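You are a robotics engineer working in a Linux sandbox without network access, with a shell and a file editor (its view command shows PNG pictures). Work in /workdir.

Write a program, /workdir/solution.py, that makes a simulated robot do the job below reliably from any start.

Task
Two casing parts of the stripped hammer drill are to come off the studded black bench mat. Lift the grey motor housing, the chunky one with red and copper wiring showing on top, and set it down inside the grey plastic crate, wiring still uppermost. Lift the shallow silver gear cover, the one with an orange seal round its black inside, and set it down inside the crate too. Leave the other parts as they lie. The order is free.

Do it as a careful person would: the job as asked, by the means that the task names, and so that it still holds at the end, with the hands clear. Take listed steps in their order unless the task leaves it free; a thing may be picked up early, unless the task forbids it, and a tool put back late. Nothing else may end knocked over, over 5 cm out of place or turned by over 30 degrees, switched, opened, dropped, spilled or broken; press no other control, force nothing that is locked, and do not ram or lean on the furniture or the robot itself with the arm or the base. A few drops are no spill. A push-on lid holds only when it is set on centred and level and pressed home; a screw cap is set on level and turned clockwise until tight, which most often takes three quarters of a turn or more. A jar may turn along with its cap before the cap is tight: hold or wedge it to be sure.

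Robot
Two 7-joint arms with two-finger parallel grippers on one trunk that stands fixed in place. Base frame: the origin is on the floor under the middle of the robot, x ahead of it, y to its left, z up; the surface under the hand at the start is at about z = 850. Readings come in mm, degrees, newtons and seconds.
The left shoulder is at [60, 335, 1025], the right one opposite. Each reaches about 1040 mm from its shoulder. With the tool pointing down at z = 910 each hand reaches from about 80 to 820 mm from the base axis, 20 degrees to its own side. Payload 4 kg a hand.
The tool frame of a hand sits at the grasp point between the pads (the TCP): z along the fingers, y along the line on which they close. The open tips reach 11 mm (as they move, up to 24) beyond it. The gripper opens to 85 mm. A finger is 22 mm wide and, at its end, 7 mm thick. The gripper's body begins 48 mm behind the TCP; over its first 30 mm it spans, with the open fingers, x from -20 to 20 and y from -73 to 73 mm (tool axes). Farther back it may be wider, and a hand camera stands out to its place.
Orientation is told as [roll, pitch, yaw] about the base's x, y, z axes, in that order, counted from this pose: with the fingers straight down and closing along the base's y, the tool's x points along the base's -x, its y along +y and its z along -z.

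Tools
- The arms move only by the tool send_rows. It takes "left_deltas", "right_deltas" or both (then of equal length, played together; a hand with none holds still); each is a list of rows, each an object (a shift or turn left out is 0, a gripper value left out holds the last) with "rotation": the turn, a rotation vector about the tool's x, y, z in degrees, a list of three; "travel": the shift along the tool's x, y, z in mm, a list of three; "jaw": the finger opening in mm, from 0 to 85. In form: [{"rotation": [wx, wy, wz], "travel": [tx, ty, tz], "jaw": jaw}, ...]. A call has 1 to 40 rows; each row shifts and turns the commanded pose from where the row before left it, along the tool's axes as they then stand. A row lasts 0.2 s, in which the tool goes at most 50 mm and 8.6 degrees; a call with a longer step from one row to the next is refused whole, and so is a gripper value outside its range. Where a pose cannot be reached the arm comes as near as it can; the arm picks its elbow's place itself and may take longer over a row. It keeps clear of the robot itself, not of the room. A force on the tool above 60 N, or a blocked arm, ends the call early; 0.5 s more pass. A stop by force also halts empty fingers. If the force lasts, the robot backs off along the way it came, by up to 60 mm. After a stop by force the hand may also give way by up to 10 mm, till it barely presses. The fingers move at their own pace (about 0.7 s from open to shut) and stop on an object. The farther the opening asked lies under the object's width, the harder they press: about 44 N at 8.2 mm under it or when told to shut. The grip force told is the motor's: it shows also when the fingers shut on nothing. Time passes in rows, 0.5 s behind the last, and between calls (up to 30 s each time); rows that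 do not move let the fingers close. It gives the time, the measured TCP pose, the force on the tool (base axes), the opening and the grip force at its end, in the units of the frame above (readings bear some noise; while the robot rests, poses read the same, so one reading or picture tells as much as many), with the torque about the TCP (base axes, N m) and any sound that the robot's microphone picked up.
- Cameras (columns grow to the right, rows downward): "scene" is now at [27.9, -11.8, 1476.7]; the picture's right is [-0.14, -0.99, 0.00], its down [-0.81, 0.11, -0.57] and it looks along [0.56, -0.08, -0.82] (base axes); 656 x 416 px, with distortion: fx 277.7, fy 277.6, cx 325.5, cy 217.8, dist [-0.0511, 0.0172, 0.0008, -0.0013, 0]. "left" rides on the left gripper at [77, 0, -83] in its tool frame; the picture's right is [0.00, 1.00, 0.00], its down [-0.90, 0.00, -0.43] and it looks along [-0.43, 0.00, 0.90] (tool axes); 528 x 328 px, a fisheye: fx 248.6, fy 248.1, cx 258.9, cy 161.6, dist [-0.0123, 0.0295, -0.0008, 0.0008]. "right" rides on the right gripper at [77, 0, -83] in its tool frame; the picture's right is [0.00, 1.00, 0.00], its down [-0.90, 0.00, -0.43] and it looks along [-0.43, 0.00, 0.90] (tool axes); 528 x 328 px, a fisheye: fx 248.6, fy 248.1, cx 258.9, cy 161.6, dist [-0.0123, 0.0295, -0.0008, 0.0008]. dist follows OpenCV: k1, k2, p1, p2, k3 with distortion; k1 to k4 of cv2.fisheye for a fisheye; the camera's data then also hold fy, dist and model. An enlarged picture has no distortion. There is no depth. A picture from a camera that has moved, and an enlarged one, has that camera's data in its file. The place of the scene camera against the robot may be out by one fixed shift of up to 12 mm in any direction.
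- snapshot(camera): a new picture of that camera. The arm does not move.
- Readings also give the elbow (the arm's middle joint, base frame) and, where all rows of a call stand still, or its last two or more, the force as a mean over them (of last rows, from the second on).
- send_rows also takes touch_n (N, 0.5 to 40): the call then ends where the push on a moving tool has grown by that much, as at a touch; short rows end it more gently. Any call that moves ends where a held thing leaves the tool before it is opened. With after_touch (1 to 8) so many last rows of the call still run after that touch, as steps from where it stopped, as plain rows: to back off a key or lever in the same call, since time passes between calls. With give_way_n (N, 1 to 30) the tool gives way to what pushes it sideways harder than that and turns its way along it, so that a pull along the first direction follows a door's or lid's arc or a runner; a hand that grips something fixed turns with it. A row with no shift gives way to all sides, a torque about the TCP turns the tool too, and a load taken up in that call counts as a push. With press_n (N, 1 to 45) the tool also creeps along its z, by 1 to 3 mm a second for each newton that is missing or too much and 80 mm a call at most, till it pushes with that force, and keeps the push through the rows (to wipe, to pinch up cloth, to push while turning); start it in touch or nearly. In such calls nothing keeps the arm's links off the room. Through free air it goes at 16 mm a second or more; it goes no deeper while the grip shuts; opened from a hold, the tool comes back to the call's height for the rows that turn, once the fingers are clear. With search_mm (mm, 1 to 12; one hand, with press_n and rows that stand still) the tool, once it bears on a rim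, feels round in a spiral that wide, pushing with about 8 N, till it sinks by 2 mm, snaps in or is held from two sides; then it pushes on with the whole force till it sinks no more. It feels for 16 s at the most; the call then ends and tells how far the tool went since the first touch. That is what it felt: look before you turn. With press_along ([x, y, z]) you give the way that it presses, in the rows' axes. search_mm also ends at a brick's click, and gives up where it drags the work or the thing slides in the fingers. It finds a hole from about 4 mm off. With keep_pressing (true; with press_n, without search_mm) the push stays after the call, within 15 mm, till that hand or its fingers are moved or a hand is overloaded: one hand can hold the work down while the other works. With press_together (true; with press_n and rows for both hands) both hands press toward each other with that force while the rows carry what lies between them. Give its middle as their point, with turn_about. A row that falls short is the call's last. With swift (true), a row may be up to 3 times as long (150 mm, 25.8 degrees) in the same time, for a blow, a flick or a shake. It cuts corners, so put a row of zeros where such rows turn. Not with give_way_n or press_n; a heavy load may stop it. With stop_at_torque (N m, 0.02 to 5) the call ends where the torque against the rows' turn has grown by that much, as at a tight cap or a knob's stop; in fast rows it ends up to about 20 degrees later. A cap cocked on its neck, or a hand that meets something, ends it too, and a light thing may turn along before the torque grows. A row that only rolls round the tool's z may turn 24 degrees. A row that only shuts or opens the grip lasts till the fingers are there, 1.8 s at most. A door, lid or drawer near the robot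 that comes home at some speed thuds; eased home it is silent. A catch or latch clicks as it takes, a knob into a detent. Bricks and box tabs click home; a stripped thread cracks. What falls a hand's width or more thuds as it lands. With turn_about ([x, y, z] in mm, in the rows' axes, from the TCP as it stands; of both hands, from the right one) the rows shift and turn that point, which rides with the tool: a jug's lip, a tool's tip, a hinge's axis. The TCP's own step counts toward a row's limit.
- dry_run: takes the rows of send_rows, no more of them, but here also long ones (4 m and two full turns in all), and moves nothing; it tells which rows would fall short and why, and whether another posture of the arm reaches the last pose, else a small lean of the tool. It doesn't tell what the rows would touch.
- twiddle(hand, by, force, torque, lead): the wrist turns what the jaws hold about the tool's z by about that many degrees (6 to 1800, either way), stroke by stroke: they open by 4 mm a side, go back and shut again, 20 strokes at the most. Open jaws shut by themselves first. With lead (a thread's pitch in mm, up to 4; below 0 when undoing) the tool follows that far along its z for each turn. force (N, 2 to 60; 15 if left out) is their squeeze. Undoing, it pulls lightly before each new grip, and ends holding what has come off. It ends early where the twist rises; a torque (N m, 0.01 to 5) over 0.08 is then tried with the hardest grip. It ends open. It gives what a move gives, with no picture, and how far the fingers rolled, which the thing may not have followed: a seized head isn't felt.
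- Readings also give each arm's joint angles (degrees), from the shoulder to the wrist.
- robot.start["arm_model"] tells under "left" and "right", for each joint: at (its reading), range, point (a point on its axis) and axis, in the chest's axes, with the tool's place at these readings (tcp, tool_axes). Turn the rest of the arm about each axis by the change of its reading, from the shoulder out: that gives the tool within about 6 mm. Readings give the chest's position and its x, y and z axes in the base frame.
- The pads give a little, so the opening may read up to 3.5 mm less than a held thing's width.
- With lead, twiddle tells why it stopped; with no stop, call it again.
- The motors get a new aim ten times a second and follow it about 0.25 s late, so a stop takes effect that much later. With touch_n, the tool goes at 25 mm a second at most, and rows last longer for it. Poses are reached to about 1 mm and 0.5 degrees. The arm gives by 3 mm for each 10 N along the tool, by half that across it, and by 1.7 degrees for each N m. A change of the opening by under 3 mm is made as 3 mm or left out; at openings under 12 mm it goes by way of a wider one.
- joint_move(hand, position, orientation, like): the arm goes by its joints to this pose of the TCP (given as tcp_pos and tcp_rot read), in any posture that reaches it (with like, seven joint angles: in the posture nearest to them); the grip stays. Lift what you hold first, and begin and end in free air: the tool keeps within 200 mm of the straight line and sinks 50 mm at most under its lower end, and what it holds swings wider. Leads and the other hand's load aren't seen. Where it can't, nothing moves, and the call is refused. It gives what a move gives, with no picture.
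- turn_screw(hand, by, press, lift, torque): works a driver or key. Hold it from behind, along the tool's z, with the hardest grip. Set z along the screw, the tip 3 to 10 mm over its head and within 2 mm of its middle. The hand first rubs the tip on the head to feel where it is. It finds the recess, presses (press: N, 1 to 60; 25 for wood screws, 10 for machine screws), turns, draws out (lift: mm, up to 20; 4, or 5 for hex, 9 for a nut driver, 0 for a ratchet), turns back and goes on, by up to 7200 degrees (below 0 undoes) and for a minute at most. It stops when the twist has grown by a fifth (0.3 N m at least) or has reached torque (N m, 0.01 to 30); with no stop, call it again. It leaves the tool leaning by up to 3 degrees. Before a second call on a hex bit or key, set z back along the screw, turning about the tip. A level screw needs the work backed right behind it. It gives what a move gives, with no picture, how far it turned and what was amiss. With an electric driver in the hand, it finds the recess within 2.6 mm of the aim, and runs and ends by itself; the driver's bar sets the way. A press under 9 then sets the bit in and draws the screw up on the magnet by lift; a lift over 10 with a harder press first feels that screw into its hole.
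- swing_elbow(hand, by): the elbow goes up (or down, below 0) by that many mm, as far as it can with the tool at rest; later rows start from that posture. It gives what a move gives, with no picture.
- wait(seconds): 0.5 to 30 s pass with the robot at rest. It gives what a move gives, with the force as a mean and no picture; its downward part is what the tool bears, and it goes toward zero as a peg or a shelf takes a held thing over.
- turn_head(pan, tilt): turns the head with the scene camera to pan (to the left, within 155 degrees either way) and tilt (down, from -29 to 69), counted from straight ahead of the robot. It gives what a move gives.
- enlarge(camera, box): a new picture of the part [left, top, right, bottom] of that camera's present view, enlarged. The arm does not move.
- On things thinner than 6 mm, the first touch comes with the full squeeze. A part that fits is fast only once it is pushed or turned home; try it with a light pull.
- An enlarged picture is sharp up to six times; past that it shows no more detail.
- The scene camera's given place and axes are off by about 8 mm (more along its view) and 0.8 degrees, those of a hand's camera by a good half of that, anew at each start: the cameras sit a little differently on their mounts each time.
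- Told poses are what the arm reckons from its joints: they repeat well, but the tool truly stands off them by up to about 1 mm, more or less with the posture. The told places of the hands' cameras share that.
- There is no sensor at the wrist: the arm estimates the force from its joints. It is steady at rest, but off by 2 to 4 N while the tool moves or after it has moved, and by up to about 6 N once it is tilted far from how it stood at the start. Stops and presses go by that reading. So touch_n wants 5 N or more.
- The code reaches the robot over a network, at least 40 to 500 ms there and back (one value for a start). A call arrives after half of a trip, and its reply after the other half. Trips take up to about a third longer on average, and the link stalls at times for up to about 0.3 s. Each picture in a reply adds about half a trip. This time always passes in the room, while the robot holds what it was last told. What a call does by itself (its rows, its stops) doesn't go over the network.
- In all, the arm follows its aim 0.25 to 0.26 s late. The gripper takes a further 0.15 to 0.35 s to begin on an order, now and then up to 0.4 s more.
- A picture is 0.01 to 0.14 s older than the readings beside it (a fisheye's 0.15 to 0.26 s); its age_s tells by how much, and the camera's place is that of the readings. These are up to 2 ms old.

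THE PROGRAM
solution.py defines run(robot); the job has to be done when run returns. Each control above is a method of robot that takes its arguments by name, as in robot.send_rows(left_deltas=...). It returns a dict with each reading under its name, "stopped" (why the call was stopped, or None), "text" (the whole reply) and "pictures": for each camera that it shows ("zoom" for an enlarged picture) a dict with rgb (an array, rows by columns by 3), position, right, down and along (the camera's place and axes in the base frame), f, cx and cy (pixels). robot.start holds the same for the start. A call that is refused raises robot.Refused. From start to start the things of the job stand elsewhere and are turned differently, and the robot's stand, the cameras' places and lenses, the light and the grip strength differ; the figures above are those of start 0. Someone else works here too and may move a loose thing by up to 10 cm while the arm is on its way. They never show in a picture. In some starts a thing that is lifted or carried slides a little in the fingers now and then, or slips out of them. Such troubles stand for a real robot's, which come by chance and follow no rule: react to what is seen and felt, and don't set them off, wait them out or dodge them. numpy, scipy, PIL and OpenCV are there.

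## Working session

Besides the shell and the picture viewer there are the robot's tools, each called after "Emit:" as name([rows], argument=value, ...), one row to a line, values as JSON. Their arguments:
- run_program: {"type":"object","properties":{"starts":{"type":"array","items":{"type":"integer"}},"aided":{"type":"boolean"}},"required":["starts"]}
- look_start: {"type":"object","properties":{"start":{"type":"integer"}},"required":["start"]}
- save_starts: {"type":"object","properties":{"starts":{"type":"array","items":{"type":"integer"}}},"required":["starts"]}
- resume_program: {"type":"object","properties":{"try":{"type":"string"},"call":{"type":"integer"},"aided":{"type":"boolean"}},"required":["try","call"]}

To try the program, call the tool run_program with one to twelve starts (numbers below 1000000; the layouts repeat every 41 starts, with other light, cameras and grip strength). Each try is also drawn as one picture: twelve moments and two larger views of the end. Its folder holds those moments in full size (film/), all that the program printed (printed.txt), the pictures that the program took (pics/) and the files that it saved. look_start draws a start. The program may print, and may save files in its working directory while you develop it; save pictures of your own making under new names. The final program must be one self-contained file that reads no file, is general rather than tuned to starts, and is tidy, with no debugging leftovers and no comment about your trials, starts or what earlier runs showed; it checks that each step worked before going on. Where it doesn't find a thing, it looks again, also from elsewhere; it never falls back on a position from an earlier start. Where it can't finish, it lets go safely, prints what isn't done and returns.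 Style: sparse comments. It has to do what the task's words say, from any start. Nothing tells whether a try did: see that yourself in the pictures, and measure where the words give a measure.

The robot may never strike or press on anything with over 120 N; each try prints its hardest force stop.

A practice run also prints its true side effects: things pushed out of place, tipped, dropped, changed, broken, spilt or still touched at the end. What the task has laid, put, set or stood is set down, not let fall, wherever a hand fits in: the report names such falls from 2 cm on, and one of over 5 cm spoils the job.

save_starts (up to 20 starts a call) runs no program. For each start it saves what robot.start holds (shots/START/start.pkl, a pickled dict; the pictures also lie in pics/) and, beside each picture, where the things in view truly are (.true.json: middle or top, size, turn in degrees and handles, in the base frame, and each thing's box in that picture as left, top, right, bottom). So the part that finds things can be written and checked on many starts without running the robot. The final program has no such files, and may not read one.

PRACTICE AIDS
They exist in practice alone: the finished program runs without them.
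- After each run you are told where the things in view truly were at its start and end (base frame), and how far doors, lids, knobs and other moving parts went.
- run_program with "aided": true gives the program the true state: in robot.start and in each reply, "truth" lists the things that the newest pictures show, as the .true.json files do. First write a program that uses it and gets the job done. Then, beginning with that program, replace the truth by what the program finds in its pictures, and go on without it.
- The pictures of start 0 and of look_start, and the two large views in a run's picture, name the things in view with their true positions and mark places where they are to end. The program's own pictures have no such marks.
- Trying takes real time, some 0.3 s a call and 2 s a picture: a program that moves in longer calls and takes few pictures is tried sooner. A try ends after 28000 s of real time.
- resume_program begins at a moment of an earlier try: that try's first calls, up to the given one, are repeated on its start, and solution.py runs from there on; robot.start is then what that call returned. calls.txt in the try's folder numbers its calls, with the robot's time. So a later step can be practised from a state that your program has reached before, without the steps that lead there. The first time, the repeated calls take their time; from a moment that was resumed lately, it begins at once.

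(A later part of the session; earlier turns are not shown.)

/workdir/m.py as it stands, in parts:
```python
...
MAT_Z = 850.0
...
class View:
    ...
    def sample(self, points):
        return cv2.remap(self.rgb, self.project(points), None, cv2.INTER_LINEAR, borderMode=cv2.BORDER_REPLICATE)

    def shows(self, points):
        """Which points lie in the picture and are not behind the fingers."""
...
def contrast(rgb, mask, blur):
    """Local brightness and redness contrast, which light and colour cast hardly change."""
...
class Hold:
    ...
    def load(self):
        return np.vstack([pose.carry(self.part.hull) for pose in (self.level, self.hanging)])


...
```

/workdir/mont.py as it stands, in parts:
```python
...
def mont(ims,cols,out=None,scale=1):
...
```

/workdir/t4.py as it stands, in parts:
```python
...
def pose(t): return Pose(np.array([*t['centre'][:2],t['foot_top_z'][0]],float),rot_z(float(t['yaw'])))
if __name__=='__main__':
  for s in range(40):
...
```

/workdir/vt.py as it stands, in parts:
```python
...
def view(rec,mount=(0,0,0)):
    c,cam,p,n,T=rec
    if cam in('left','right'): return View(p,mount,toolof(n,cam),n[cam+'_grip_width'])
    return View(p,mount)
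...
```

```bash
cd /workdir && cat runs/031_start2/printed.txt | cut -c1-200| head -30; cat src/f_exp.py; grep -n "choose_pick" runs/031_start2/log.txt | head -30
```

```text
gear cover: the fingers did not seat on the gear cover
gear cover: the fingers did not seat on the gear cover
gear cover: the fingers did not seat on the gear cover
gear cover: the fingers did not seat on the gear cover
gear cover: the fingers did not seat on the gear cover
gear cover: the fingers did not seat on the gear cover
gear cover: the fingers did not seat on the gear cover
gear cover: the fingers did not seat on the gear cover
gear cover: the fingers did not seat on the gear cover
gear cover: the fingers did not seat on the gear cover
gear cover: the fingers did not seat on the gear cover
gear cover: the fingers did not seat on the gear cover
def run(robot):
    for t in robot.start.get('truth') or []: TRUTH[t['name']]=t
    job=Job(robot);rig=job.rig;job.survey();OUT=open('exp.txt','w')
    for part,side in((COVER,'right'),(HOUSING,'left')):
        n=part.name
        try:
            for sess in range(10):
                try:
                    job.find(part,side);pick=job.take(part,0);hold=job.hold;h=job.hand;arm=pick.arm
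                    def rel():
                        rig.call('snapshot',camera=h);t=TRUTH[n];T=rig.tool(h)
                        return T.pos[2]-t['centre'][2],t['tilt']
                    z0=rel()[0];mode='lift';dist=0;hist=[]
                    rig.line(h,within_reach(arm,hold.home.shifted(40*UP),2),within_reach(arm,raised(hold.home,hold.load,CLUTTER_Z+20),15),step=12)
                    job.check_hold();z,t=rel();hist=[(0,round(z-z0),t)]
                    half=job.spot_on_mat(arm,hold)
                    if hold.home.pos[0]>600:
                        mode='stage';job.travel(half.above,half.swivel);z,t=rel();hist.append((450,round(z-z0),t));job.set_down(half.tool)
                    else:
                        mode=('rowsH','jointH','rowsV')[sess%3]
                        a=rig.tool(h);dy=100. if a.pos[1]<100 else -100.
                        b=a.shifted(np.array([0,0,100.]) if mode=='rowsV' else np.array([0,dy,0]))
                        for k in range(12):
                            if mode=='jointH': rig.swing(h,arm.inverse((b,a)[k%2],0.))
                            else: rig.line(h,(b,a)[k%2],step=15)
                            dist+=100;z,t=rel()
                            if abs(z-z0-hist[-1][1])>2: hist.append((dist,round(z-z0),t))
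                        job.set_down(hold.home)
                    print(n[:5],mode,'N',round(rig.now[h+'_grip_force']),'tilt',pick.tilt,dist,hist,file=OUT,flush=True)
                except Trouble as e:
                    if job.hold: print(n[:5],mode,'tilt',pick.tilt,dist,hist,'LOST' if 'left the' in str(e) or 'slipped' in str(e) else str(e)[:50],rig.tool(h).pos.round(),file=OUT,flush=True)
                    else: print(n[:5],e,file=OUT,flush=True)
                    job.let_go()
            if part is COVER: job.move_to_crate(part,side)
        except Lost as e: print(e,TRUTH[n],file=OUT,flush=True)
16:   choose_pick ('left', 56, 'skew', 0, 'tilt', 22.0, 'sw', 0.0, 17.9)
60:   choose_pick ('left', 56, 'skew', 0, 'tilt', 10.0, 'sw', 0.0, 22.0)
82:   choose_pick ('left', 56, 'skew', 0, 'tilt', 10.0, 'sw', 0.0, 22.0)
135:   choose_pick ('left', 56, 'skew', 0, 'tilt', 10.0, 'sw', 0.0, 22.0)
188:   choose_pick ('left', 56, 'skew', 0, 'tilt', 10.0, 'sw', 0.0, 22.0)
210:   choose_pick ('left', 56, 'skew', 0, 'tilt', 10.0, 'sw', 0.0, 22.0)
232:   choose_pick ('left', 56, 'skew', 0, 'tilt', 10.0, 'sw', 0.0, 22.0)
254:   choose_pick ('left', 56, 'skew', 0, 'tilt', 10.0, 'sw', 0.0, 22.0)
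271:   choose_pick ('left', 56, 'skew', 0, 'tilt', 10.0, 'sw', 0.0, 22.0)
288:   choose_pick ('left', 56, 'skew', 0, 'tilt', 10.0, 'sw', 0.0, 22.0)
305:   choose_pick ('left', 56, 'skew', 0, 'tilt', 10.0, 'sw', 0.0, 22.0)
322:   choose_pick ('left', 56, 'skew', 0, 'tilt', 10.0, 'sw', 0.0, 22.0)
339:   choose_pick ('left', 56, 'skew', 0, 'tilt', 12.0, 'sw', 0.0, 21.6)
356:   choose_pick ('left', 56, 'skew', 0, 'tilt', 12.0, 'sw', 0.0, 21.6)
373:   choose_pick ('left', 56, 'skew', 0, 'tilt', 10.0, 'sw', 0.0, 22.0)
390:   choose_pick ('right', 56, 'skew', 0, 'tilt', 12.0, 'sw', 0.0, 21.6)
420:   choose_pick ('right', 236, 'skew', 0, 'tilt', 10.0, 'sw', 0.0, 22.0)
437:   choose_pick ('right', 236, 'skew', 0, 'tilt', 14.0, 'sw', 0.0, 21.2)
454:   choose_pick ('right', 236, 'skew', 0, 'tilt', 14.0, 'sw', 0.0, 21.2)
471:   choose_pick ('left', 56, 'skew', 0, 'tilt', 14.0, 'sw', 0.0, 21.2)
491:   choose_pick ('right', 56, 'skew', 0, 'tilt', 16.0, 'sw', 0.0, 20.8)
511:   choose_pick ('right', 236, 'skew', 0, 'tilt', 22.0, 'sw', 0.0, 19.6)
532:   choose_pick ('left', 84.0, 'skew', 0, 'tilt', 26.0, 'sw', -50.0, 10.6)
554:   choose_pick ('left', np.float64(84.0), 'skew', 0, 'tilt', 30.0, 'sw', -50.0, 6.6)
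575:   choose_pick ('left', np.float64(83.3), 'skew', 0, 'tilt', 32.0, 'sw', 50.0, 3.2)
```

```bash
cd /workdir && cat runs/031_start13/printed.txt | cut -c1-200| head -30; grep -n "choose_pick" runs/031_start13/log.txt | head -40
```

```text
15:   choose_pick ('right', 236, 'skew', 35, 'tilt', 34.0, 'sw', 0.0, -9.5)
42:   choose_pick ('right', 236, 'skew', 0, 'tilt', 36.0, 'sw', 0.0, -1.2)
73:   choose_pick ('right', 236, 'skew', 0, 'tilt', 10.0, 'sw', 0.0, 22.0)
95:   choose_pick ('right', 236, 'skew', 0, 'tilt', 10.0, 'sw', 0.0, 22.0)
132:   choose_pick ('right', 236, 'skew', 0, 'tilt', 10.0, 'sw', 0.0, 22.0)
154:   choose_pick ('right', 56, 'skew', 0, 'tilt', 20.0, 'sw', 0.0, 9.5)
207:   choose_pick ('right', 56, 'skew', 0, 'tilt', 20.0, 'sw', 0.0, 9.2)
229:   choose_pick ('right', 56, 'skew', 20, 'tilt', 20.0, 'sw', 25.0, -18.0)
247:   choose_pick ('right', 56, 'skew', 0, 'tilt', 20.0, 'sw', 25.0, -3.9)
300:   choose_pick ('right', 56, 'skew', 0, 'tilt', 20.0, 'sw', 25.0, -3.3)
322:   choose_pick ('left', 56, 'skew', 35, 'tilt', 42.0, 'sw', 0.0, -19.7)
353:   choose_pick ('left', 56, 'skew', 0, 'tilt', 38.0, 'sw', 0.0, -6.5)
386:   choose_pick ('right', 56, 'skew', -35, 'tilt', 22.0, 'sw', 0.0, -2.0)
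407:   choose_pick ('right', 56, 'skew', -35, 'tilt', 22.0, 'sw', 0.0, -1.2)
425:   choose_pick ('right', 56, 'skew', -35, 'tilt', 22.0, 'sw', 0.0, -4.1)
443:   choose_pick ('right', 56, 'skew', -20, 'tilt', 26.0, 'sw', 0.0, -7.2)
465:   choose_pick ('right', 56, 'skew', -20, 'tilt', 10.0, 'sw', 0.0, -7.1)
483:   choose_pick ('right', 56, 'skew', 0, 'tilt', 10.0, 'sw', 0.0, 0.6)
523:   choose_pick ('left', np.float64(75.6), 'skew', 0, 'tilt', 54.0, 'sw', 60.0, -31.0)
559:   choose_pick ('left', 84.0, 'skew', 0, 'tilt', 10.0, 'sw', 0.0, 22.0)
573:   choose_pick ('right', np.float64(75.6), 'skew', 0, 'tilt', 54.0, 'sw', 60.0, -36.2)
609:   choose_pick ('left', 84.0, 'skew', 0, 'tilt', 10.0, 'sw', 0.0, 22.0)
```

```bash
cd /workdir && sed -n '205,275p' runs/031_start2/log.txt | cut -c1-230 | sed 's/q \[.*\] //' | grep -v "^   rest"
```

```text
262.2 send_rows left [469.6, 34.9, 1009.0] [-0.4, 10.0, 106.2] F [0.8, 0.3, -0.7] w 21.8 0.1  
262.2 pic 61 left [('motor', [772.0, 236.0, 894.0], -90.0, 0), ('gear ', [458.0, 33.0, 865.0], -126.0, 0), ('finis', [409.0, -325.0, 935.0], 178.0, 0)]
   saw gear  [0.1, 0.71, 0.28, 0.26, 0.2, 0.71, 0.18, 0.12] ([458.8, 32.6, 848.6], -127.0) ('err', [0.8, -0.4, -1.4], -1.0)
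   spot_in_crate ([350.0, -274.0, 904.0], -66.0, 25.0, 23.5)
   spot_in_crate ([349.0, -284.0, 904.0], -66.0, 0.0, 26.0)
   choose_pick ('left', 56, 'skew', 0, 'tilt', 10.0, 'sw', 0.0, 22.0)
275.2 joint_move left [482.1, 65.1, 1003.8] [0.3, 10.1, 109.0] F [1.3, -0.7, 0.7] w 21.8 0.0  
276.1 send_rows left [482.0, 65.1, 1004.0] [0.2, 10.0, 109.0] F [1.4, -1.1, 0.9] w 21.8 0.1  
276.1 pic 62 left [('motor', [772.0, 236.0, 894.0], -90.0, 0), ('gear ', [458.0, 33.0, 865.0], -126.0, 0), ('finis', [409.0, -325.0, 935.0], 178.0, 0)]
   saw gear  [0.71] ([459.2, 32.2, 849.0], -127.0) ('err', [1.2, -0.8, -1.0], -1.0)
279.1 send_rows left [486.9, 50.1, 919.7] [-0.1, 10.1, 108.9] F [0.0, 0.1, 0.4] w 21.8 0.2  
279.1 pic 63 left [('motor', [772.0, 236.0, 894.0], -90.0, 0), ('gear ', [458.0, 33.0, 865.0], -126.0, 0), ('finis', [409.0, -325.0, 935.0], 178.0, 0)]
   saw gear  [0.69] ([459.0, 32.4, 848.8], -126.9) ('err', [1.0, -0.6, -1.2], -0.9)
280.6 send_rows left [487.2, 50.1, 914.7] [-0.1, 10.1, 109.0] F [1.4, 0.2, 1.3] w 21.8 0.2  
284.3 send_rows left [487.6, 51.6, 892.7] [0.0, 10.0, 109.0] F [0.5, 0.4, 1.0] w 21.8 0.1 stopped in row 15 (left hand): the force on the tool changed by as much as was asked; the  
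285.1 send_rows left [487.5, 51.4, 892.7] [-0.2, 10.1, 109.0] F [1.1, 2.5, 4.7] w 21.8 0.1  
286.5 send_rows left [485.9, 49.3, 892.8] [0.2, 9.7, 109.8] F [0.1, 0.0, 5.9] w 5.5 42.2  
286.5 pic 64 left [('motor', [772.0, 236.0, 894.0], -90.0, 0), ('gear ', [458.0, 33.0, 865.0], -128.0, 0), ('finis', [409.0, -325.0, 935.0], 178.0, 0)]
   saw gear  [0.68] ([458.6, 32.3, 848.4], -128.3) ('err', [0.6, -0.7, -1.6], -0.3)
286.5 pic 65 left [('motor', [772.0, 236.0, 894.0], -90.0, 0), ('gear ', [458.0, 33.0, 865.0], -128.0, 0), ('finis', [409.0, -325.0, 935.0], 178.0, 0)]
289.2 send_rows left [486.3, 50.3, 945.5] [-0.2, 9.7, 109.4] F [0.3, 1.2, -0.5] w 0.0 35.1 stopped in row 6 (left hand): the held thing left the tool; the commanded pose is now the  
290.5 send_rows left [486.3, 50.3, 945.1] [-0.1, 9.7, 109.4] F [0.4, 0.6, -0.8] w 21.8 0.0  
291.7 send_rows left [486.0, 50.5, 985.7] [-0.2, 9.7, 109.5] F [0.7, 0.8, -1.4] w 21.8 0.0  
291.7 pic 66 left [('motor', [772.0, 236.0, 894.0], -90.0, 0), ('gear ', [461.0, 37.0, 865.0], -124.0, 0), ('finis', [409.0, -325.0, 935.0], 178.0, 0)]
   saw gear  [0.7] ([462.6, 36.2, 849.0], -125.1) ('err', [1.6, -0.8, -1.0], -1.1)
   spot_in_crate ([350.0, -274.0, 904.0], -66.0, 25.0, 23.5)
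   spot_in_crate ([349.0, -284.0, 904.0], -66.0, 0.0, 26.0)
   choose_pick ('left', 56, 'skew', 0, 'tilt', 10.0, 'sw', 0.0, 22.0)
295.1 joint_move left [484.5, 69.6, 1003.8] [0.1, 10.1, 110.9] F [0.3, -1.2, 0.7] w 21.8 0.0  
295.9 send_rows left [484.5, 69.1, 1003.9] [0.1, 10.1, 110.9] F [0.1, -1.2, 0.1] w 21.8 0.1  
295.9 pic 67 left [('motor', [772.0, 236.0, 894.0], -90.0, 0), ('gear ', [461.0, 37.0, 865.0], -124.0, 0), ('finis', [409.0, -325.0, 935.0], 178.0, 0)]
   saw gear  [0.7] ([462.6, 36.1, 848.8], -125.1) ('err', [1.6, -0.9, -1.2], -1.1)
299.0 send_rows left [490.3, 55.4, 920.1] [0.2, 10.0, 110.9] F [1.0, -0.4, 1.2] w 21.8 0.2  
299.0 pic 68 left [('motor', [772.0, 236.0, 894.0], -90.0, 0), ('gear ', [461.0, 37.0, 865.0], -124.0, 0), ('finis', [409.0, -325.0, 935.0], 178.0, 0)]
   saw gear  [0.68] ([462.3, 36.4, 848.6], -125.0) ('err', [1.3, -0.6, -1.4], -1.0)
300.7 send_rows left [489.3, 55.7, 914.6] [-0.1, 9.7, 110.9] F [0.5, 0.3, 0.4] w 21.8 0.1  
304.4 send_rows left [489.4, 55.5, 892.6] [-0.1, 9.9, 111.2] F [0.7, 0.1, -0.5] w 21.8 0.2 stopped in row 15 (left hand): the force on the tool changed by as much as was asked; the  
305.2 send_rows left [489.6, 55.4, 892.6] [-0.2, 10.0, 111.2] F [-0.2, 0.6, 3.8] w 21.8 0.1  
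306.5 send_rows left [489.3, 54.3, 892.9] [0.1, 10.2, 111.3] F [-2.2, -0.9, 5.0] w 5.9 42.4  
306.5 pic 69 left [('motor', [772.0, 236.0, 894.0], -90.0, 0), ('gear ', [461.0, 37.0, 865.0], -126.0, 0), ('finis', [409.0, -325.0, 935.0], 178.0, 0)]
   saw gear  [0.68] ([462.3, 37.0, 848.2], -126.7) ('err', [1.3, -0.0, -1.8], -0.7)
306.5 pic 70 left [('motor', [772.0, 236.0, 894.0], -90.0, 0), ('gear ', [461.0, 37.0, 865.0], -126.0, 0), ('finis', [409.0, -325.0, 935.0], 178.0, 0)]
309.5 send_rows left [489.3, 55.8, 977.5] [-0.4, 10.3, 111.0] F [0.1, 0.2, -1.2] w 0.0 34.2 stopped in row 9 (left hand): the held thing left the tool; the commanded pose is now the  
310.7 send_rows left [489.4, 55.7, 977.5] [-0.3, 10.2, 111.0] F [1.0, 0.7, 0.2] w 21.8 0.0  
312.0 send_rows left [489.0, 56.0, 1018.3] [-0.4, 10.3, 111.0] F [0.4, -0.4, 0.3] w 21.8 0.0  
312.0 pic 71 left [('motor', [772.0, 236.0, 894.0], -90.0, 0), ('gear ', [466.0, 55.0, 865.0], -115.0, 0), ('finis', [409.0, -325.0, 935.0], 178.0, 0)]
   saw gear  [0.68] ([467.4, 54.1, 848.9], -115.1) ('err', [1.4, -0.9, -1.1], -0.1)
   spot_in_crate ([350.0, -274.0, 904.0], -66.0, 25.0, 23.5)
   spot_in_crate ([349.0, -284.0, 904.0], -66.0, 0.0, 26.0)
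   choose_pick ('left', 56, 'skew', 0, 'tilt', 10.0, 'sw', 0.0, 22.0)
315.5 joint_move left [483.7, 90.7, 1003.7] [0.1, 10.0, 121.0] F [-0.6, 1.3, 0.7] w 21.8 0.1  
316.3 send_rows left [483.7, 90.5, 1003.7] [0.1, 10.0, 120.9] F [-0.7, 1.2, 0.6] w 21.8 0.1  
316.3 pic 72 left [('motor', [772.0, 236.0, 894.0], -90.0, 0), ('gear ', [466.0, 55.0, 865.0], -115.0, 0), ('finis', [409.0, -325.0, 935.0], 178.0, 0)]
   saw gear  [0.69] ([466.8, 54.6, 848.6], -115.1) ('err', [0.8, -0.4, -1.4], -0.1)
319.3 send_rows left [489.8, 78.1, 919.7] [0.1, 9.9, 120.8] F [0.5, 0.1, 0.6] w 21.8 0.1  
319.3 pic 73 left [('motor', [772.0, 236.0, 894.0], -90.0, 0), ('gear ', [466.0, 55.0, 865.0], -115.0, 0), ('finis', [409.0, -325.0, 935.0], 178.0, 0)]
   saw gear  [0.67] ([466.7, 54.6, 848.2], -115.1) ('err', [0.7, -0.4, -1.8], -0.1)
321.0 send_rows left [490.6, 78.1, 915.7] [0.0, 10.0, 120.9] F [0.3, 1.1, 2.2] w 21.8 0.1  
322.3 send_rows left [490.7, 78.3, 915.6] [-0.3, 10.0, 120.9] F [-1.1, 0.2, 2.0] w 21.8 0.1 stopped in row 3 (left hand): the force on the tool changed by as much as was asked; the c 
323.7 send_rows left [491.0, 78.3, 915.5] [-0.6, 10.1, 120.9] F [-0.8, -0.7, -0.3] w 21.8 0.0 stopped in row 4 (left hand): the force on the tool changed by as much as was asked; the c 
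324.9 send_rows left [490.0, 77.1, 916.1] [-0.2, 10.2, 120.9] F [-3.0, -0.3, 2.4] w 31.4 0.1  
326.3 send_rows left [490.5, 78.5, 974.5] [0.0, 10.2, 121.0] F [2.4, -0.6, -1.3] w 31.8 0.0  
326.3 pic 74 left [('motor', [772.0, 236.0, 894.0], -90.0, 0), ('gear ', [466.0, 55.0, 865.0], -115.0, 0), ('finis', [409.0, -325.0, 935.0], 178.0, 0)]
   saw gear  [0.67] ([467.1, 54.4, 848.5], -115.0) ('err', [1.1, -0.6, -1.5], -0.0)
   spot_in_crate ([350.0, -274.0, 904.0], -66.0, 25.0, 23.5)
   spot_in_crate ([349.0, -284.0, 904.0], -66.0, 0.0, 26.0)
   choose_pick ('left', 56, 'skew', 0, 'tilt', 10.0, 'sw', 0.0, 22.0)
329.7 joint_move left [483.6, 91.2, 1003.9] [0.0, 10.2, 121.0] F [0.5, 0.6, -2.4] w 31.8 0.0  
330.9 send_rows left [483.6, 91.1, 1003.8] [0.0, 10.2, 121.0] F [0.7, 0.6, -2.1] w 21.8 0.0  
330.9 pic 75 left [('motor', [772.0, 236.0, 894.0], -90.0, 0), ('gear ', [466.0, 55.0, 865.0], -115.0, 0), ('finis', [409.0, -325.0, 935.0], 178.0, 0)]
   saw gear  [0.69] ([466.9, 54.6, 848.9], -115.1) ('err', [0.9, -0.4, -1.1], -0.1)
```

```bash
cd /workdir && cat t8.py vt.py && python t8.py 031_start2 72 73 && sed -n '318,352p;383,425p' runs/031_start13/log.txt | cut -c1-200 | sed 's/q \[.*\] //' | grep -v "^   rest" | sed "s/('motor[^)]*), //; s/, ('finis.*//"
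```

```text
from vt import *
import sys
P=pickle.load(open(sys.argv[1]+'/pics.pkl','rb'))
mont.mont([P[int(i)][2]['rgb'][...,::-1].copy() for i in sys.argv[2:]],3,'v/a.png',1.1)
from m import *
import pickle,glob,time,mont
def tp(t): return Pose(np.array([*t['centre'][:2],t['foot_top_z'][0]],float),rot_z(float(t['yaw'])))
def toolof(n,h): return Pose(np.array(n[h+'_tcp_pos']),Rotation.from_euler('xyz',n[h+'_tcp_rot'],degrees=True).as_matrix()@FINGERS_DOWN)
def view(rec,mount=(0,0,0)):
    c,cam,p,n,T=rec
    if cam in('left','right'): return View(p,mount,toolof(n,cam),n[cam+'_grip_width'])
    return View(p,mount)
def show(model,v,pose,k=2):
    m=model.visible(pose.local(v.eye.pos))&v.shows(pose.carry(model.points))
    a=v.sample(pose.carry(model.points))*(0.35+0.65*m[...,None])
    return cv2.resize(np.uint8(a.clip(0,255))[::-1,:,::-1],None,fx=k,fy=k,interpolation=cv2.INTER_CUBIC)
def tpl(model,k=2): return cv2.resize(np.uint8(model.colour)[::-1,:,::-1],None,fx=k,fy=k,interpolation=cv2.INTER_CUBIC)
MOD={'gear cover':COVER_MODEL,'motor housing':HOUSING_MODEL}
MOD['finished-work crate']=CRATE_MODELTraceback (most recent call last):
  File "/workdir/t8.py", line 3, in <module>
    P=pickle.load(open(sys.argv[1]+'/pics.pkl','rb'))
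                  ~~~~^^^^^^^^^^^^^^^^^^^^^^^^^^^^^^
FileNotFoundError: [Errno 2] No such file or directory: '031_start2/pics.pkl'
```

View /workdir/v/a.png

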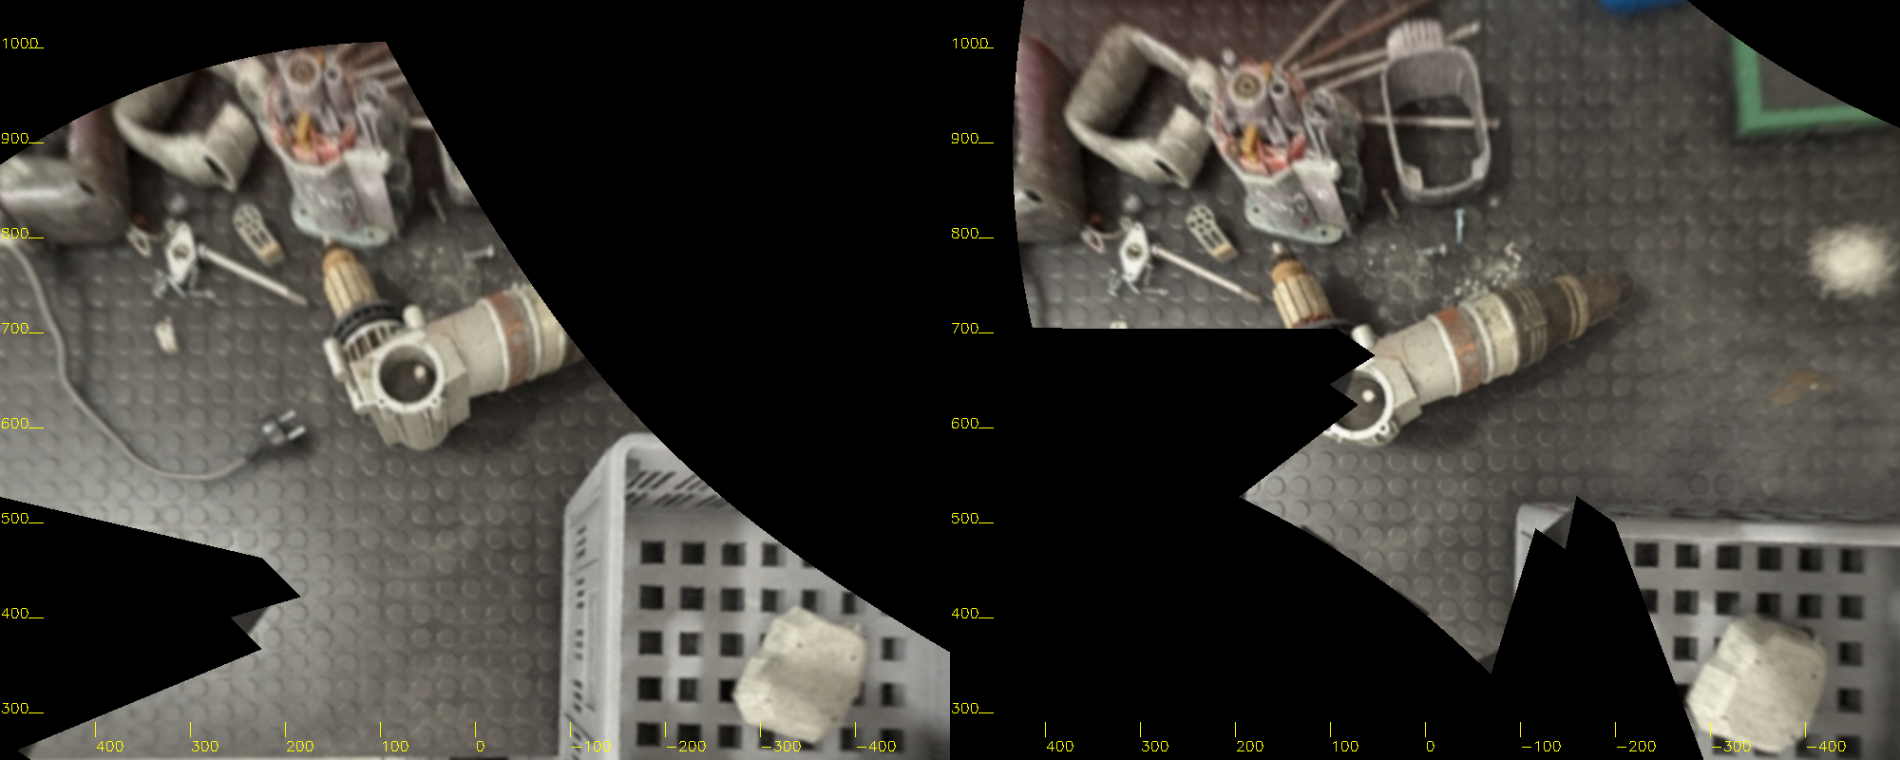

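```bash
cd /workdir && python t8.py runs/031_start2 72 73 && sed -n '318,352p;383,425p' runs/031_start13/log.txt | cut -c1-200 | sed 's/q \[.*\] //' | grep -v "^   rest" | sed "s/('motor[^)]*), //; s/, ('finis.*//"
```

```text
Traceback (most recent call last):
  File "/workdir/t8.py", line 3, in <module>
    P=pickle.load(open(sys.argv[1]+'/pics.pkl','rb'))
                  ~~~~^^^^^^^^^^^^^^^^^^^^^^^^^^^^^^
FileNotFoundError: [Errno 2] No such file or directory: 'runs/031_start2/pics.pkl'
```

View /workdir/v/a.png

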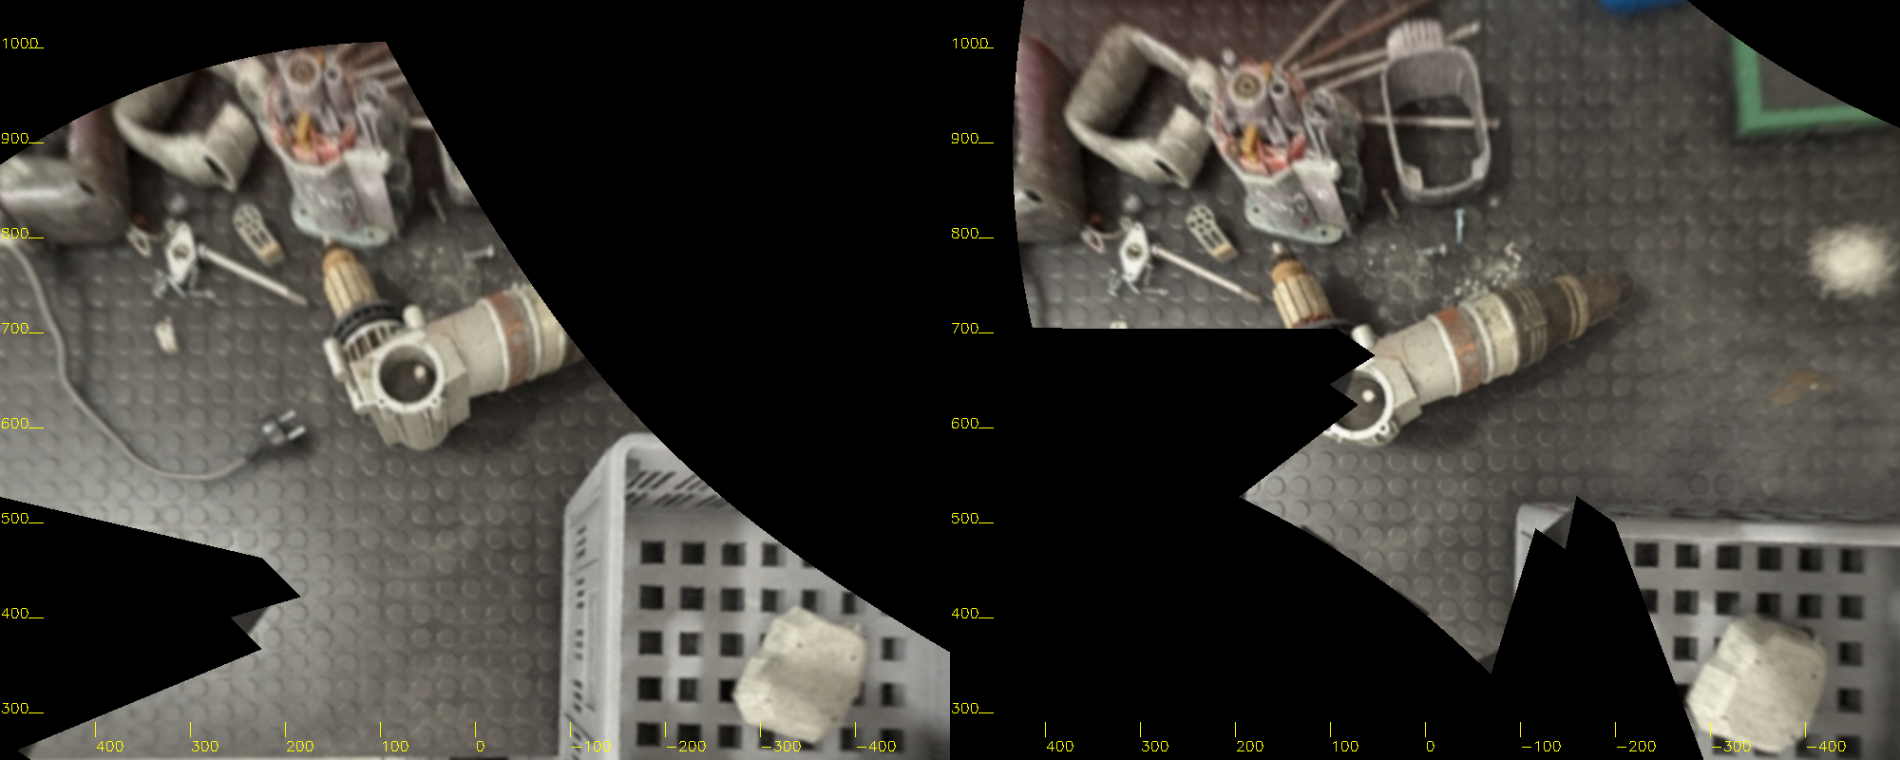

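```bash
cd /workdir && ls runs/031_start2/pics | grep -c png; ls runs/031_start2/pics | grep png | sed -n '200,206p'; grep -n "snapshot" runs/031_start2/calls.txt | sed -n '72,75p' | cut -c1-120; sed -n '318,352p;383,425p' runs/031_start13/log.txt | cut -c1-230 | sed 's/q \[.*\] //' | grep -v "^   rest" | sed "s/('motor[^)]*), //; s/, ('finis.*//" | cut -c1-170
```

```text
150
187:187 312.1 s snapshot
190:190 316.5 s snapshot
192:192 319.5 s snapshot
198:198 326.5 s snapshot
423.6 pic 89 right [('gear ', [490.0, -34.0, 865.0], 156.0, 0)
   saw gear  [0.08, 0.67, 0.29, 0.33, 0.28, 0.24, 0.28, 0.06] ([488.6, -35.4, 849.7], 156.3) ('err', [-1.4, -1.4, -0.3], 0.3)
   spot_in_crate ([356.0, -379.0, 904.0], -116.0, 0.0, 24.7)
   spot_in_crate ([396.0, -207.0, 905.0], 83.0, 0.0, 28.5)
   choose_pick ('left', 56, 'skew', 35, 'tilt', 42.0, 'sw', 0.0, -19.7)
444.1 joint_move right [494.7, -213.4, 1225.2] [-0.1, 14.9, -165.0] F [-0.1, -0.3, -0.8] w 22.1 0.0  
448.5 joint_move right [285.1, -754.0, 1214.7] [-0.1, 14.8, 118.0] F [-0.3, -0.1, -1.3] w 22.1 0.0  
452.7 joint_move left [494.5, 213.4, 1225.1] [0.1, 14.9, 165.0] F [-0.7, -2.2, -0.6] w 85.3 0.0  
459.2 joint_move left [536.6, 0.7, 983.0] [0.0, 42.1, 67.3] F [-0.1, -2.9, -1.0] w 85.3 0.1  
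460.9 send_rows left [536.5, 0.7, 983.1] [0.0, 42.0, 67.3] F [-0.3, -3.0, -1.0] w 26.5 0.0  
463.2 send_rows left [536.6, 0.3, 982.5] [32.5, 28.3, 120.5] F [-0.4, -3.1, 0.5] w 26.9 0.0  
463.2 pic 90 left [('gear ', [490.0, -34.0, 865.0], 156.0, 0)
   saw gear  [0.66] ([492.1, -34.7, 849.8], 156.5) ('err', [2.1, -0.7, -0.2], 0.5)
468.0 send_rows left [536.8, 0.9, 982.6] [-32.5, 28.1, 14.0] F [-1.5, -3.4, -0.1] w 26.9 0.0  
468.0 pic 91 left [('gear ', [490.0, -34.0, 865.0], 156.0, 0)
   saw gear  [0.68] ([490.4, -36.3, 850.2], 156.4) ('err', [0.4, -2.3, 0.2], 0.4)
471.4 send_rows left [536.3, 0.1, 983.3] [0.0, 42.2, 67.5] F [-0.7, -2.5, -1.3] w 26.9 0.1  
471.4 pic 92 left [('gear ', [490.0, -34.0, 865.0], 156.0, 0)
   saw gear  [0.7] ([492.1, -34.6, 850.1], 156.5) ('err', [2.1, -0.6, 0.1], 0.5)
   calibrate {'right': [-0.6, -2.3, -1.0], 'left': [1.4, 0.6, -0.1]}
471.4 pic 93 left [('gear ', [490.0, -34.0, 865.0], 156.0, 0)
   saw gear  [0.7] ([490.6, -34.1, 850.2], 156.6) ('err', [0.6, -0.1, 0.2], 0.6)
475.4 send_rows left [516.3, -50.2, 919.9] [0.3, 41.8, 67.6] F [-0.1, -1.9, 0.0] w 26.9 0.0  
475.4 pic 94 left [('gear ', [490.0, -34.0, 865.0], 156.0, 0)
   saw gear  [0.73] ([490.9, -34.0, 850.2], 156.6) ('err', [0.9, -0.0, 0.2], 0.6)
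477.3 send_rows left [517.0, -49.2, 913.0] [0.1, 42.3, 68.0] F [-0.8, -1.6, 0.8] w 26.9 0.1  
481.0 send_rows left [517.6, -49.5, 890.9] [-0.1, 41.9, 67.6] F [0.4, -0.7, 0.4] w 26.9 0.6 stopped in row 15 (left hand): the force on the tool changed by as much as was
481.9 send_rows left [516.7, -49.9, 892.2] [-0.2, 41.9, 67.5] F [0.4, -1.8, -0.3] w 26.9 0.1  
483.4 send_rows left [516.7, -50.0, 894.7] [-0.4, 42.0, 67.1] F [0.7, -1.4, 3.0] w 6.5 20.8  
484.5 send_rows left [516.8, -49.8, 892.8] [-0.3, 42.0, 67.1] F [1.5, -1.8, -0.8] w 18.0 0.1  
486.2 send_rows left [516.6, -50.6, 974.6] [-0.4, 41.9, 67.1] F [-0.4, -3.3, -1.7] w 18.0 0.1  
486.2 pic 95 left [('gear ', [483.0, -45.0, 865.0], 178.0, 0)
   saw gear  [0.72] ([483.8, -44.8, 851.7], 178.7) ('err', [0.8, 0.2, 1.7], 0.7)
   spot_in_crate ([385.0, -376.0, 905.0], -106.0, 0.0, 22.6)
   spot_in_crate ([365.0, -387.0, 905.0], -126.0, 25.0, 30.9)
   saw gear  [0.12, 0.78, 0.5, 0.22, 0.33, 0.22, 0.46, 0.13] ([583.0, -67.4, 849.3], 115.5) ('err', [-1.0, 0.6, -0.7], -0.5)
   spot_in_crate ([348.0, -216.0, 905.0], -77.0, 12.0, 20.5)
   spot_in_crate ([372.0, -204.0, 905.0], 74.0, 0.0, 21.4)
   choose_pick ('right', 56, 'skew', -35, 'tilt', 22.0, 'sw', 0.0, -2.0)
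536.7 joint_move left [494.8, 213.5, 1224.5] [0.2, 15.1, 164.9] F [-0.5, -3.6, -1.3] w 22.1 0.0  
540.9 joint_move left [284.9, 753.8, 1214.9] [0.1, 14.9, -118.1] F [-0.5, -2.1, -0.3] w 22.1 0.0  
545.1 joint_move right [494.3, -213.3, 1224.7] [0.2, 15.2, -165.0] F [-0.6, -1.3, 0.6] w 22.1 0.1  
552.2 joint_move right [610.8, -126.1, 999.0] [-0.1, 21.9, -43.4] F [-0.9, -0.8, -0.8] w 22.1 0.1  
553.5 send_rows right [611.4, -125.7, 1000.1] [0.0, 21.8, -43.3] F [-0.8, -0.6, -0.4] w 26.9 0.0  
553.5 pic 106 right [('gear ', [584.0, -68.0, 865.0], 116.0, 0)
   saw gear  [0.71] ([582.7, -69.0, 848.5], 115.5) ('err', [-1.3, -1.0, -1.5], -0.5)
556.7 send_rows right [587.0, -105.1, 920.5] [-0.1, 21.9, -43.8] F [-1.2, -1.0, 0.9] w 26.9 0.0  
556.7 pic 107 right [('gear ', [584.0, -68.0, 865.0], 116.0, 0)
   saw gear  [0.7] ([582.8, -68.1, 848.3], 115.3) ('err', [-1.2, -0.1, -1.7], -0.7)
558.4 send_rows right [589.0, -105.1, 914.7] [0.1, 22.0, -43.7] F [-1.5, 0.7, 0.8] w 26.9 0.0  
561.9 send_rows right [588.6, -105.2, 893.0] [0.3, 22.2, -43.7] F [-1.2, -1.6, 1.1] w 26.9 0.1 stopped in row 14 (right hand): the force on the tool changed by as much as
562.8 send_rows right [587.8, -103.8, 894.4] [-0.2, 21.9, -43.4] F [-0.9, -0.1, -1.3] w 26.9 0.0  
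564.1 send_rows right [587.0, -103.2, 899.5] [-0.2, 22.2, -43.1] F [-2.2, -1.9, 6.2] w 7.1 20.5  
565.8 send_rows right [587.0, -103.1, 899.5] [-0.1, 22.2, -42.9] F [-0.3, -0.9, 0.0] w 18.0 0.1  
567.5 send_rows right [588.5, -103.9, 970.5] [0.0, 22.1, -43.4] F [-0.7, -0.4, -0.9] w 18.0 0.0  
567.5 pic 108 right [('gear ', [587.0, -70.0, 865.0], 108.0, 0)
   saw gear  [0.08, 0.71, 0.27, 0.71, 0.27, 0.71, 0.19, 0.1] ([584.7, -69.5, 848.4], 107.6) ('err', [-2.3, 0.5, -1.6], -0.4)
   spot_in_crate ([348.0, -216.0, 905.0], -77.0, 12.0, 20.6)
   spot_in_crate ([372.0, -204.0, 905.0], 74.0, 0.0, 21.4)
   choose_pick ('right', 56, 'skew', -35, 'tilt', 22.0, 'sw', 0.0, -1.2)
578.1 joint_move right [604.9, -131.9, 999.4] [-0.1, 22.0, -51.3] F [-1.0, 0.5, -0.2] w 18.0 0.1  
579.4 send_rows right [604.4, -131.4, 999.5] [-0.1, 22.0, -51.3] F [-1.7, -0.1, -0.6] w 26.9 0.1  
579.4 pic 109 right [('gear ', [587.0, -70.0, 865.0], 108.0, 0)
   saw gear  [0.7] ([585.4, -70.3, 848.5], 107.7) ('err', [-1.6, -0.3, -1.5], -0.3)
582.6 send_rows right [586.0, -106.9, 920.8] [-0.1, 22.0, -51.3] F [-0.5, -1.5, 1.3] w 26.9 0.1  
582.6 pic 110 right [('gear ', [587.0, -70.0, 865.0], 108.0, 0)
   saw gear  [0.7] ([585.7, -69.3, 849.0], 107.7) ('err', [-1.3, 0.7, -1.0], -0.3)
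584.5 send_rows right [586.6, -105.9, 915.4] [-0.1, 22.1, -51.3] F [-1.3, -0.7, 0.6] w 26.9 0.0  
588.2 send_rows right [586.9, -106.1, 893.1] [0.1, 22.0, -51.3] F [-0.4, -1.2, 2.0] w 26.9 0.0 stopped in row 15 (right hand): the force on the tool changed by as much as
589.1 send_rows right [585.5, -105.7, 895.1] [0.1, 22.0, -51.3] F [-1.2, -0.4, -0.5] w 26.9 0.0  
590.4 send_rows right [586.1, -104.5, 903.0] [0.5, 22.0, -51.0] F [-3.2, -0.4, 11.1] w 0.0 11.1  
592.1 send_rows right [586.1, -104.5, 903.1] [0.5, 22.0, -51.0] F [-0.9, -1.3, -0.6] w 18.0 0.0  
593.8 send_rows right [585.6, -106.2, 967.0] [0.2, 21.6, -51.1] F [-1.3, -0.5, -2.2] w 18.0 0.1  
593.8 pic 111 right [('gear ', [586.0, -71.0, 865.0], 105.0, 0)
   saw gear  [0.08, 0.7, 0.25, 0.27, 0.7, 0.19, 0.7, 0.09] ([584.5, -70.9, 848.4], 104.8) ('err', [-1.5, 0.1, -1.6], -0.2)
   spot_in_crate ([396.0, -208.0, 904.0], -107.0, 0.0, 25.8)
   spot_in_crate ([372.0, -204.0, 905.0], 74.0, 0.0, 21.4)
   choose_pick ('right', 56, 'skew', -35, 'tilt', 22.0, 'sw', 0.0, -4.1)
```

```bash
cd /workdir && ls runs/031_start2/pics | grep png | awk -F_ '$1>=186 && $1<=200' | head; python - <<'E'
import glob,cv2,mont
f=sorted(glob.glob('runs/031_start2/pics/*_left.png'));print(len(f),f[68:76])
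mont.mont([cv2.imread(x) for x in f[70:73]],3,'v/a.png',1.0)
E
```

```text
188_left.png
190_left.png
195_left.png
196_left.png
120 ['runs/031_start2/pics/213_left.png', 'runs/031_start2/pics/217_left.png', 'runs/031_start2/pics/220_left.png', 'runs/031_start2/pics/222_left.png', 'runs/031_start2/pics/229_left.png', 'runs/031_start2/pics/232_left.png', 'runs/031_start2/pics/234_left.png', 'runs/031_start2/pics/241_left.png']
```

```bash
cd /workdir && python - <<'E'
import glob,cv2,mont
mont.mont([cv2.imread(f'runs/031_start2/pics/{x}_left.png') for x in (188,190,196)],3,'v/a.png',1.0)
E
```

```text
(no output)
```

View /workdir/v/a.png

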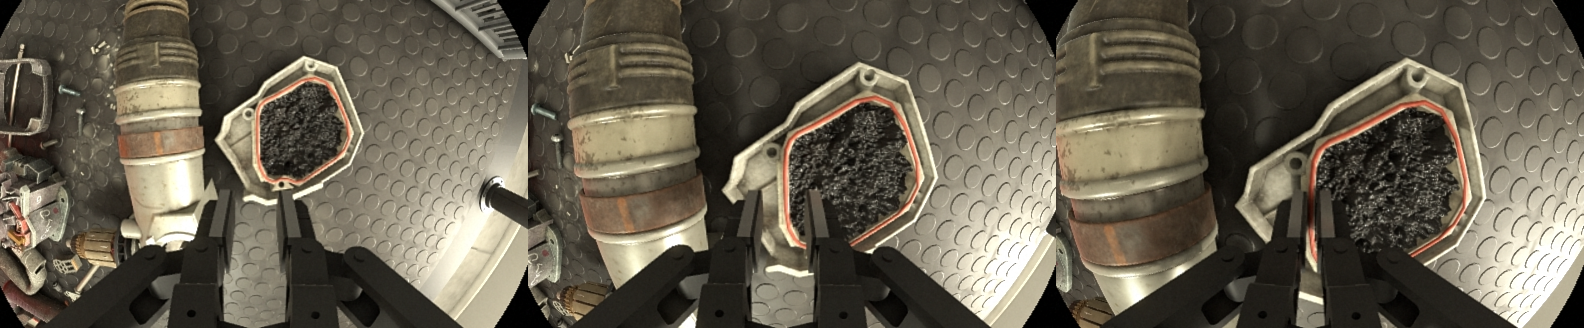

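```bash
cd /workdir && cat > t11.py <<'E'
from vt import *
import sys
Y,X=np.mgrid[-700:600:4.0,100:1100:4.0]
PTS=np.dstack([X,Y,np.full_like(X,MAT_Z)])
def bare_in(view,thr=0.43,lv=1.8):
    fine=cv2.resize(PTS,None,fx=2,fy=2)
    rgb=cv2.resize(view.sample(fine),X.shape[::-1],interpolation=cv2.INTER_AREA);seen=view.shows(PTS)
    level=cv2.GaussianBlur(rgb.mean(-1),(0,0),2)
    busy=~seen|(abs(contrast(rgb,seen,1.5)).max(-1)>thr)|(level>lv*np.percentile(level[seen],40))
    _,blobs,stats,_=cv2.connectedComponentsWithStats(np.uint8(busy))
    return ~busy|(stats[blobs,cv2.CC_STAT_AREA]<7),rgb*seen[...,None]
def disp(a): return np.ascontiguousarray(np.uint8(a).swapaxes(0,1)[::-1,::-1])
if __name__=='__main__':
    P=pickle.load(open(f'runs/{sys.argv[1]}/pics.pkl','rb'));ims=[];tot=0
    for i in sys.argv[2:]:
        b,rgb=bare_in(view(P[int(i)][:5]));tot=tot|b
        ims.append(disp((rgb*np.where(b[...,None],[.7,1.3,.7],1)).clip(0,255))[...,::-1].copy())
    ims.append(disp(np.dstack([tot*255]*3)))
    mont.mont(ims,3,'v/a.png',1.9)
E
grep -n " pic " runs/026_start0/log.txt | cut -d' ' -f1-4 | tr '\n' ';'; grep -n "left \[6" runs/026_start0/log.txt | cut -c1-80
```

```text
5:19.7 pic 0 scene;9:31.9 pic 1 right;12:41.1 pic 2 right;20:58.4 pic 3 right;23:63.5 pic 4 right;26:66.8 pic 5 right;29:66.8 pic 6 right;32:71.0 pic 7 right;40:83.0 pic 8 right;47:90.1 pic 9 right;50:93.4 pic 10 right;58:105.0 pic 11 right;65:111.0 pic 12 right;68:114.5 pic 13 right;74:122.6 pic 14 right;81:130.4 pic 15 right;88:143.8 pic 16 right;91:147.1 pic 17 right;97:155.6 pic 18 right;102:160.7 pic 19 right;109:170.8 pic 20 right;116:176.1 pic 21 right;119:179.4 pic 22 right;125:187.3 pic 23 right;130:192.2 pic 24 right;135:200.2 pic 25 right;138:200.2 pic 26 scene;145:213.0 pic 27 right;151:234.0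 pic 28 left;159:255.9 pic 29 left;162:260.8 pic 30 left;165:263.9 pic 31 left;168:263.9 pic 32 left;171:268.1 pic 33 left;177:276.6 pic 34 left;182:281.8 pic 35 left;187:291.7 pic 36 left;194:300.5 pic 37 left;204:325.9 pic 38 right;207:329.1 pic 39 right;213:337.1 pic 40 right;220:343.9 pic 41 right;227:348.4 pic 42 right;230:351.8 pic 43 right;236:360.2 pic 44 right;243:366.8 pic 45 right;250:371.3 pic 46 right;253:374.7 pic 47 right;259:383.3 pic 48 right;264:389.2 pic 49 right;268:397.1 pic 50 right;271:397.1 pic 51 scene;278:408.7 pic 52 right;281:411.5 pic 53 right;150:234.0 joint_move left [658.7, 169.6, 1119.7] [0.0, 50.1, 164.8] F [-4.3, -1.
185:287.7 joint_move left [612.9, 69.4, 1102.0] [0.0, 39.7, 135.3] F [-1.7, -0.7
```

```bash
cd /workdir && python t11.py 026_start0 0 1 2 28 31
```

```text
(no output)
```

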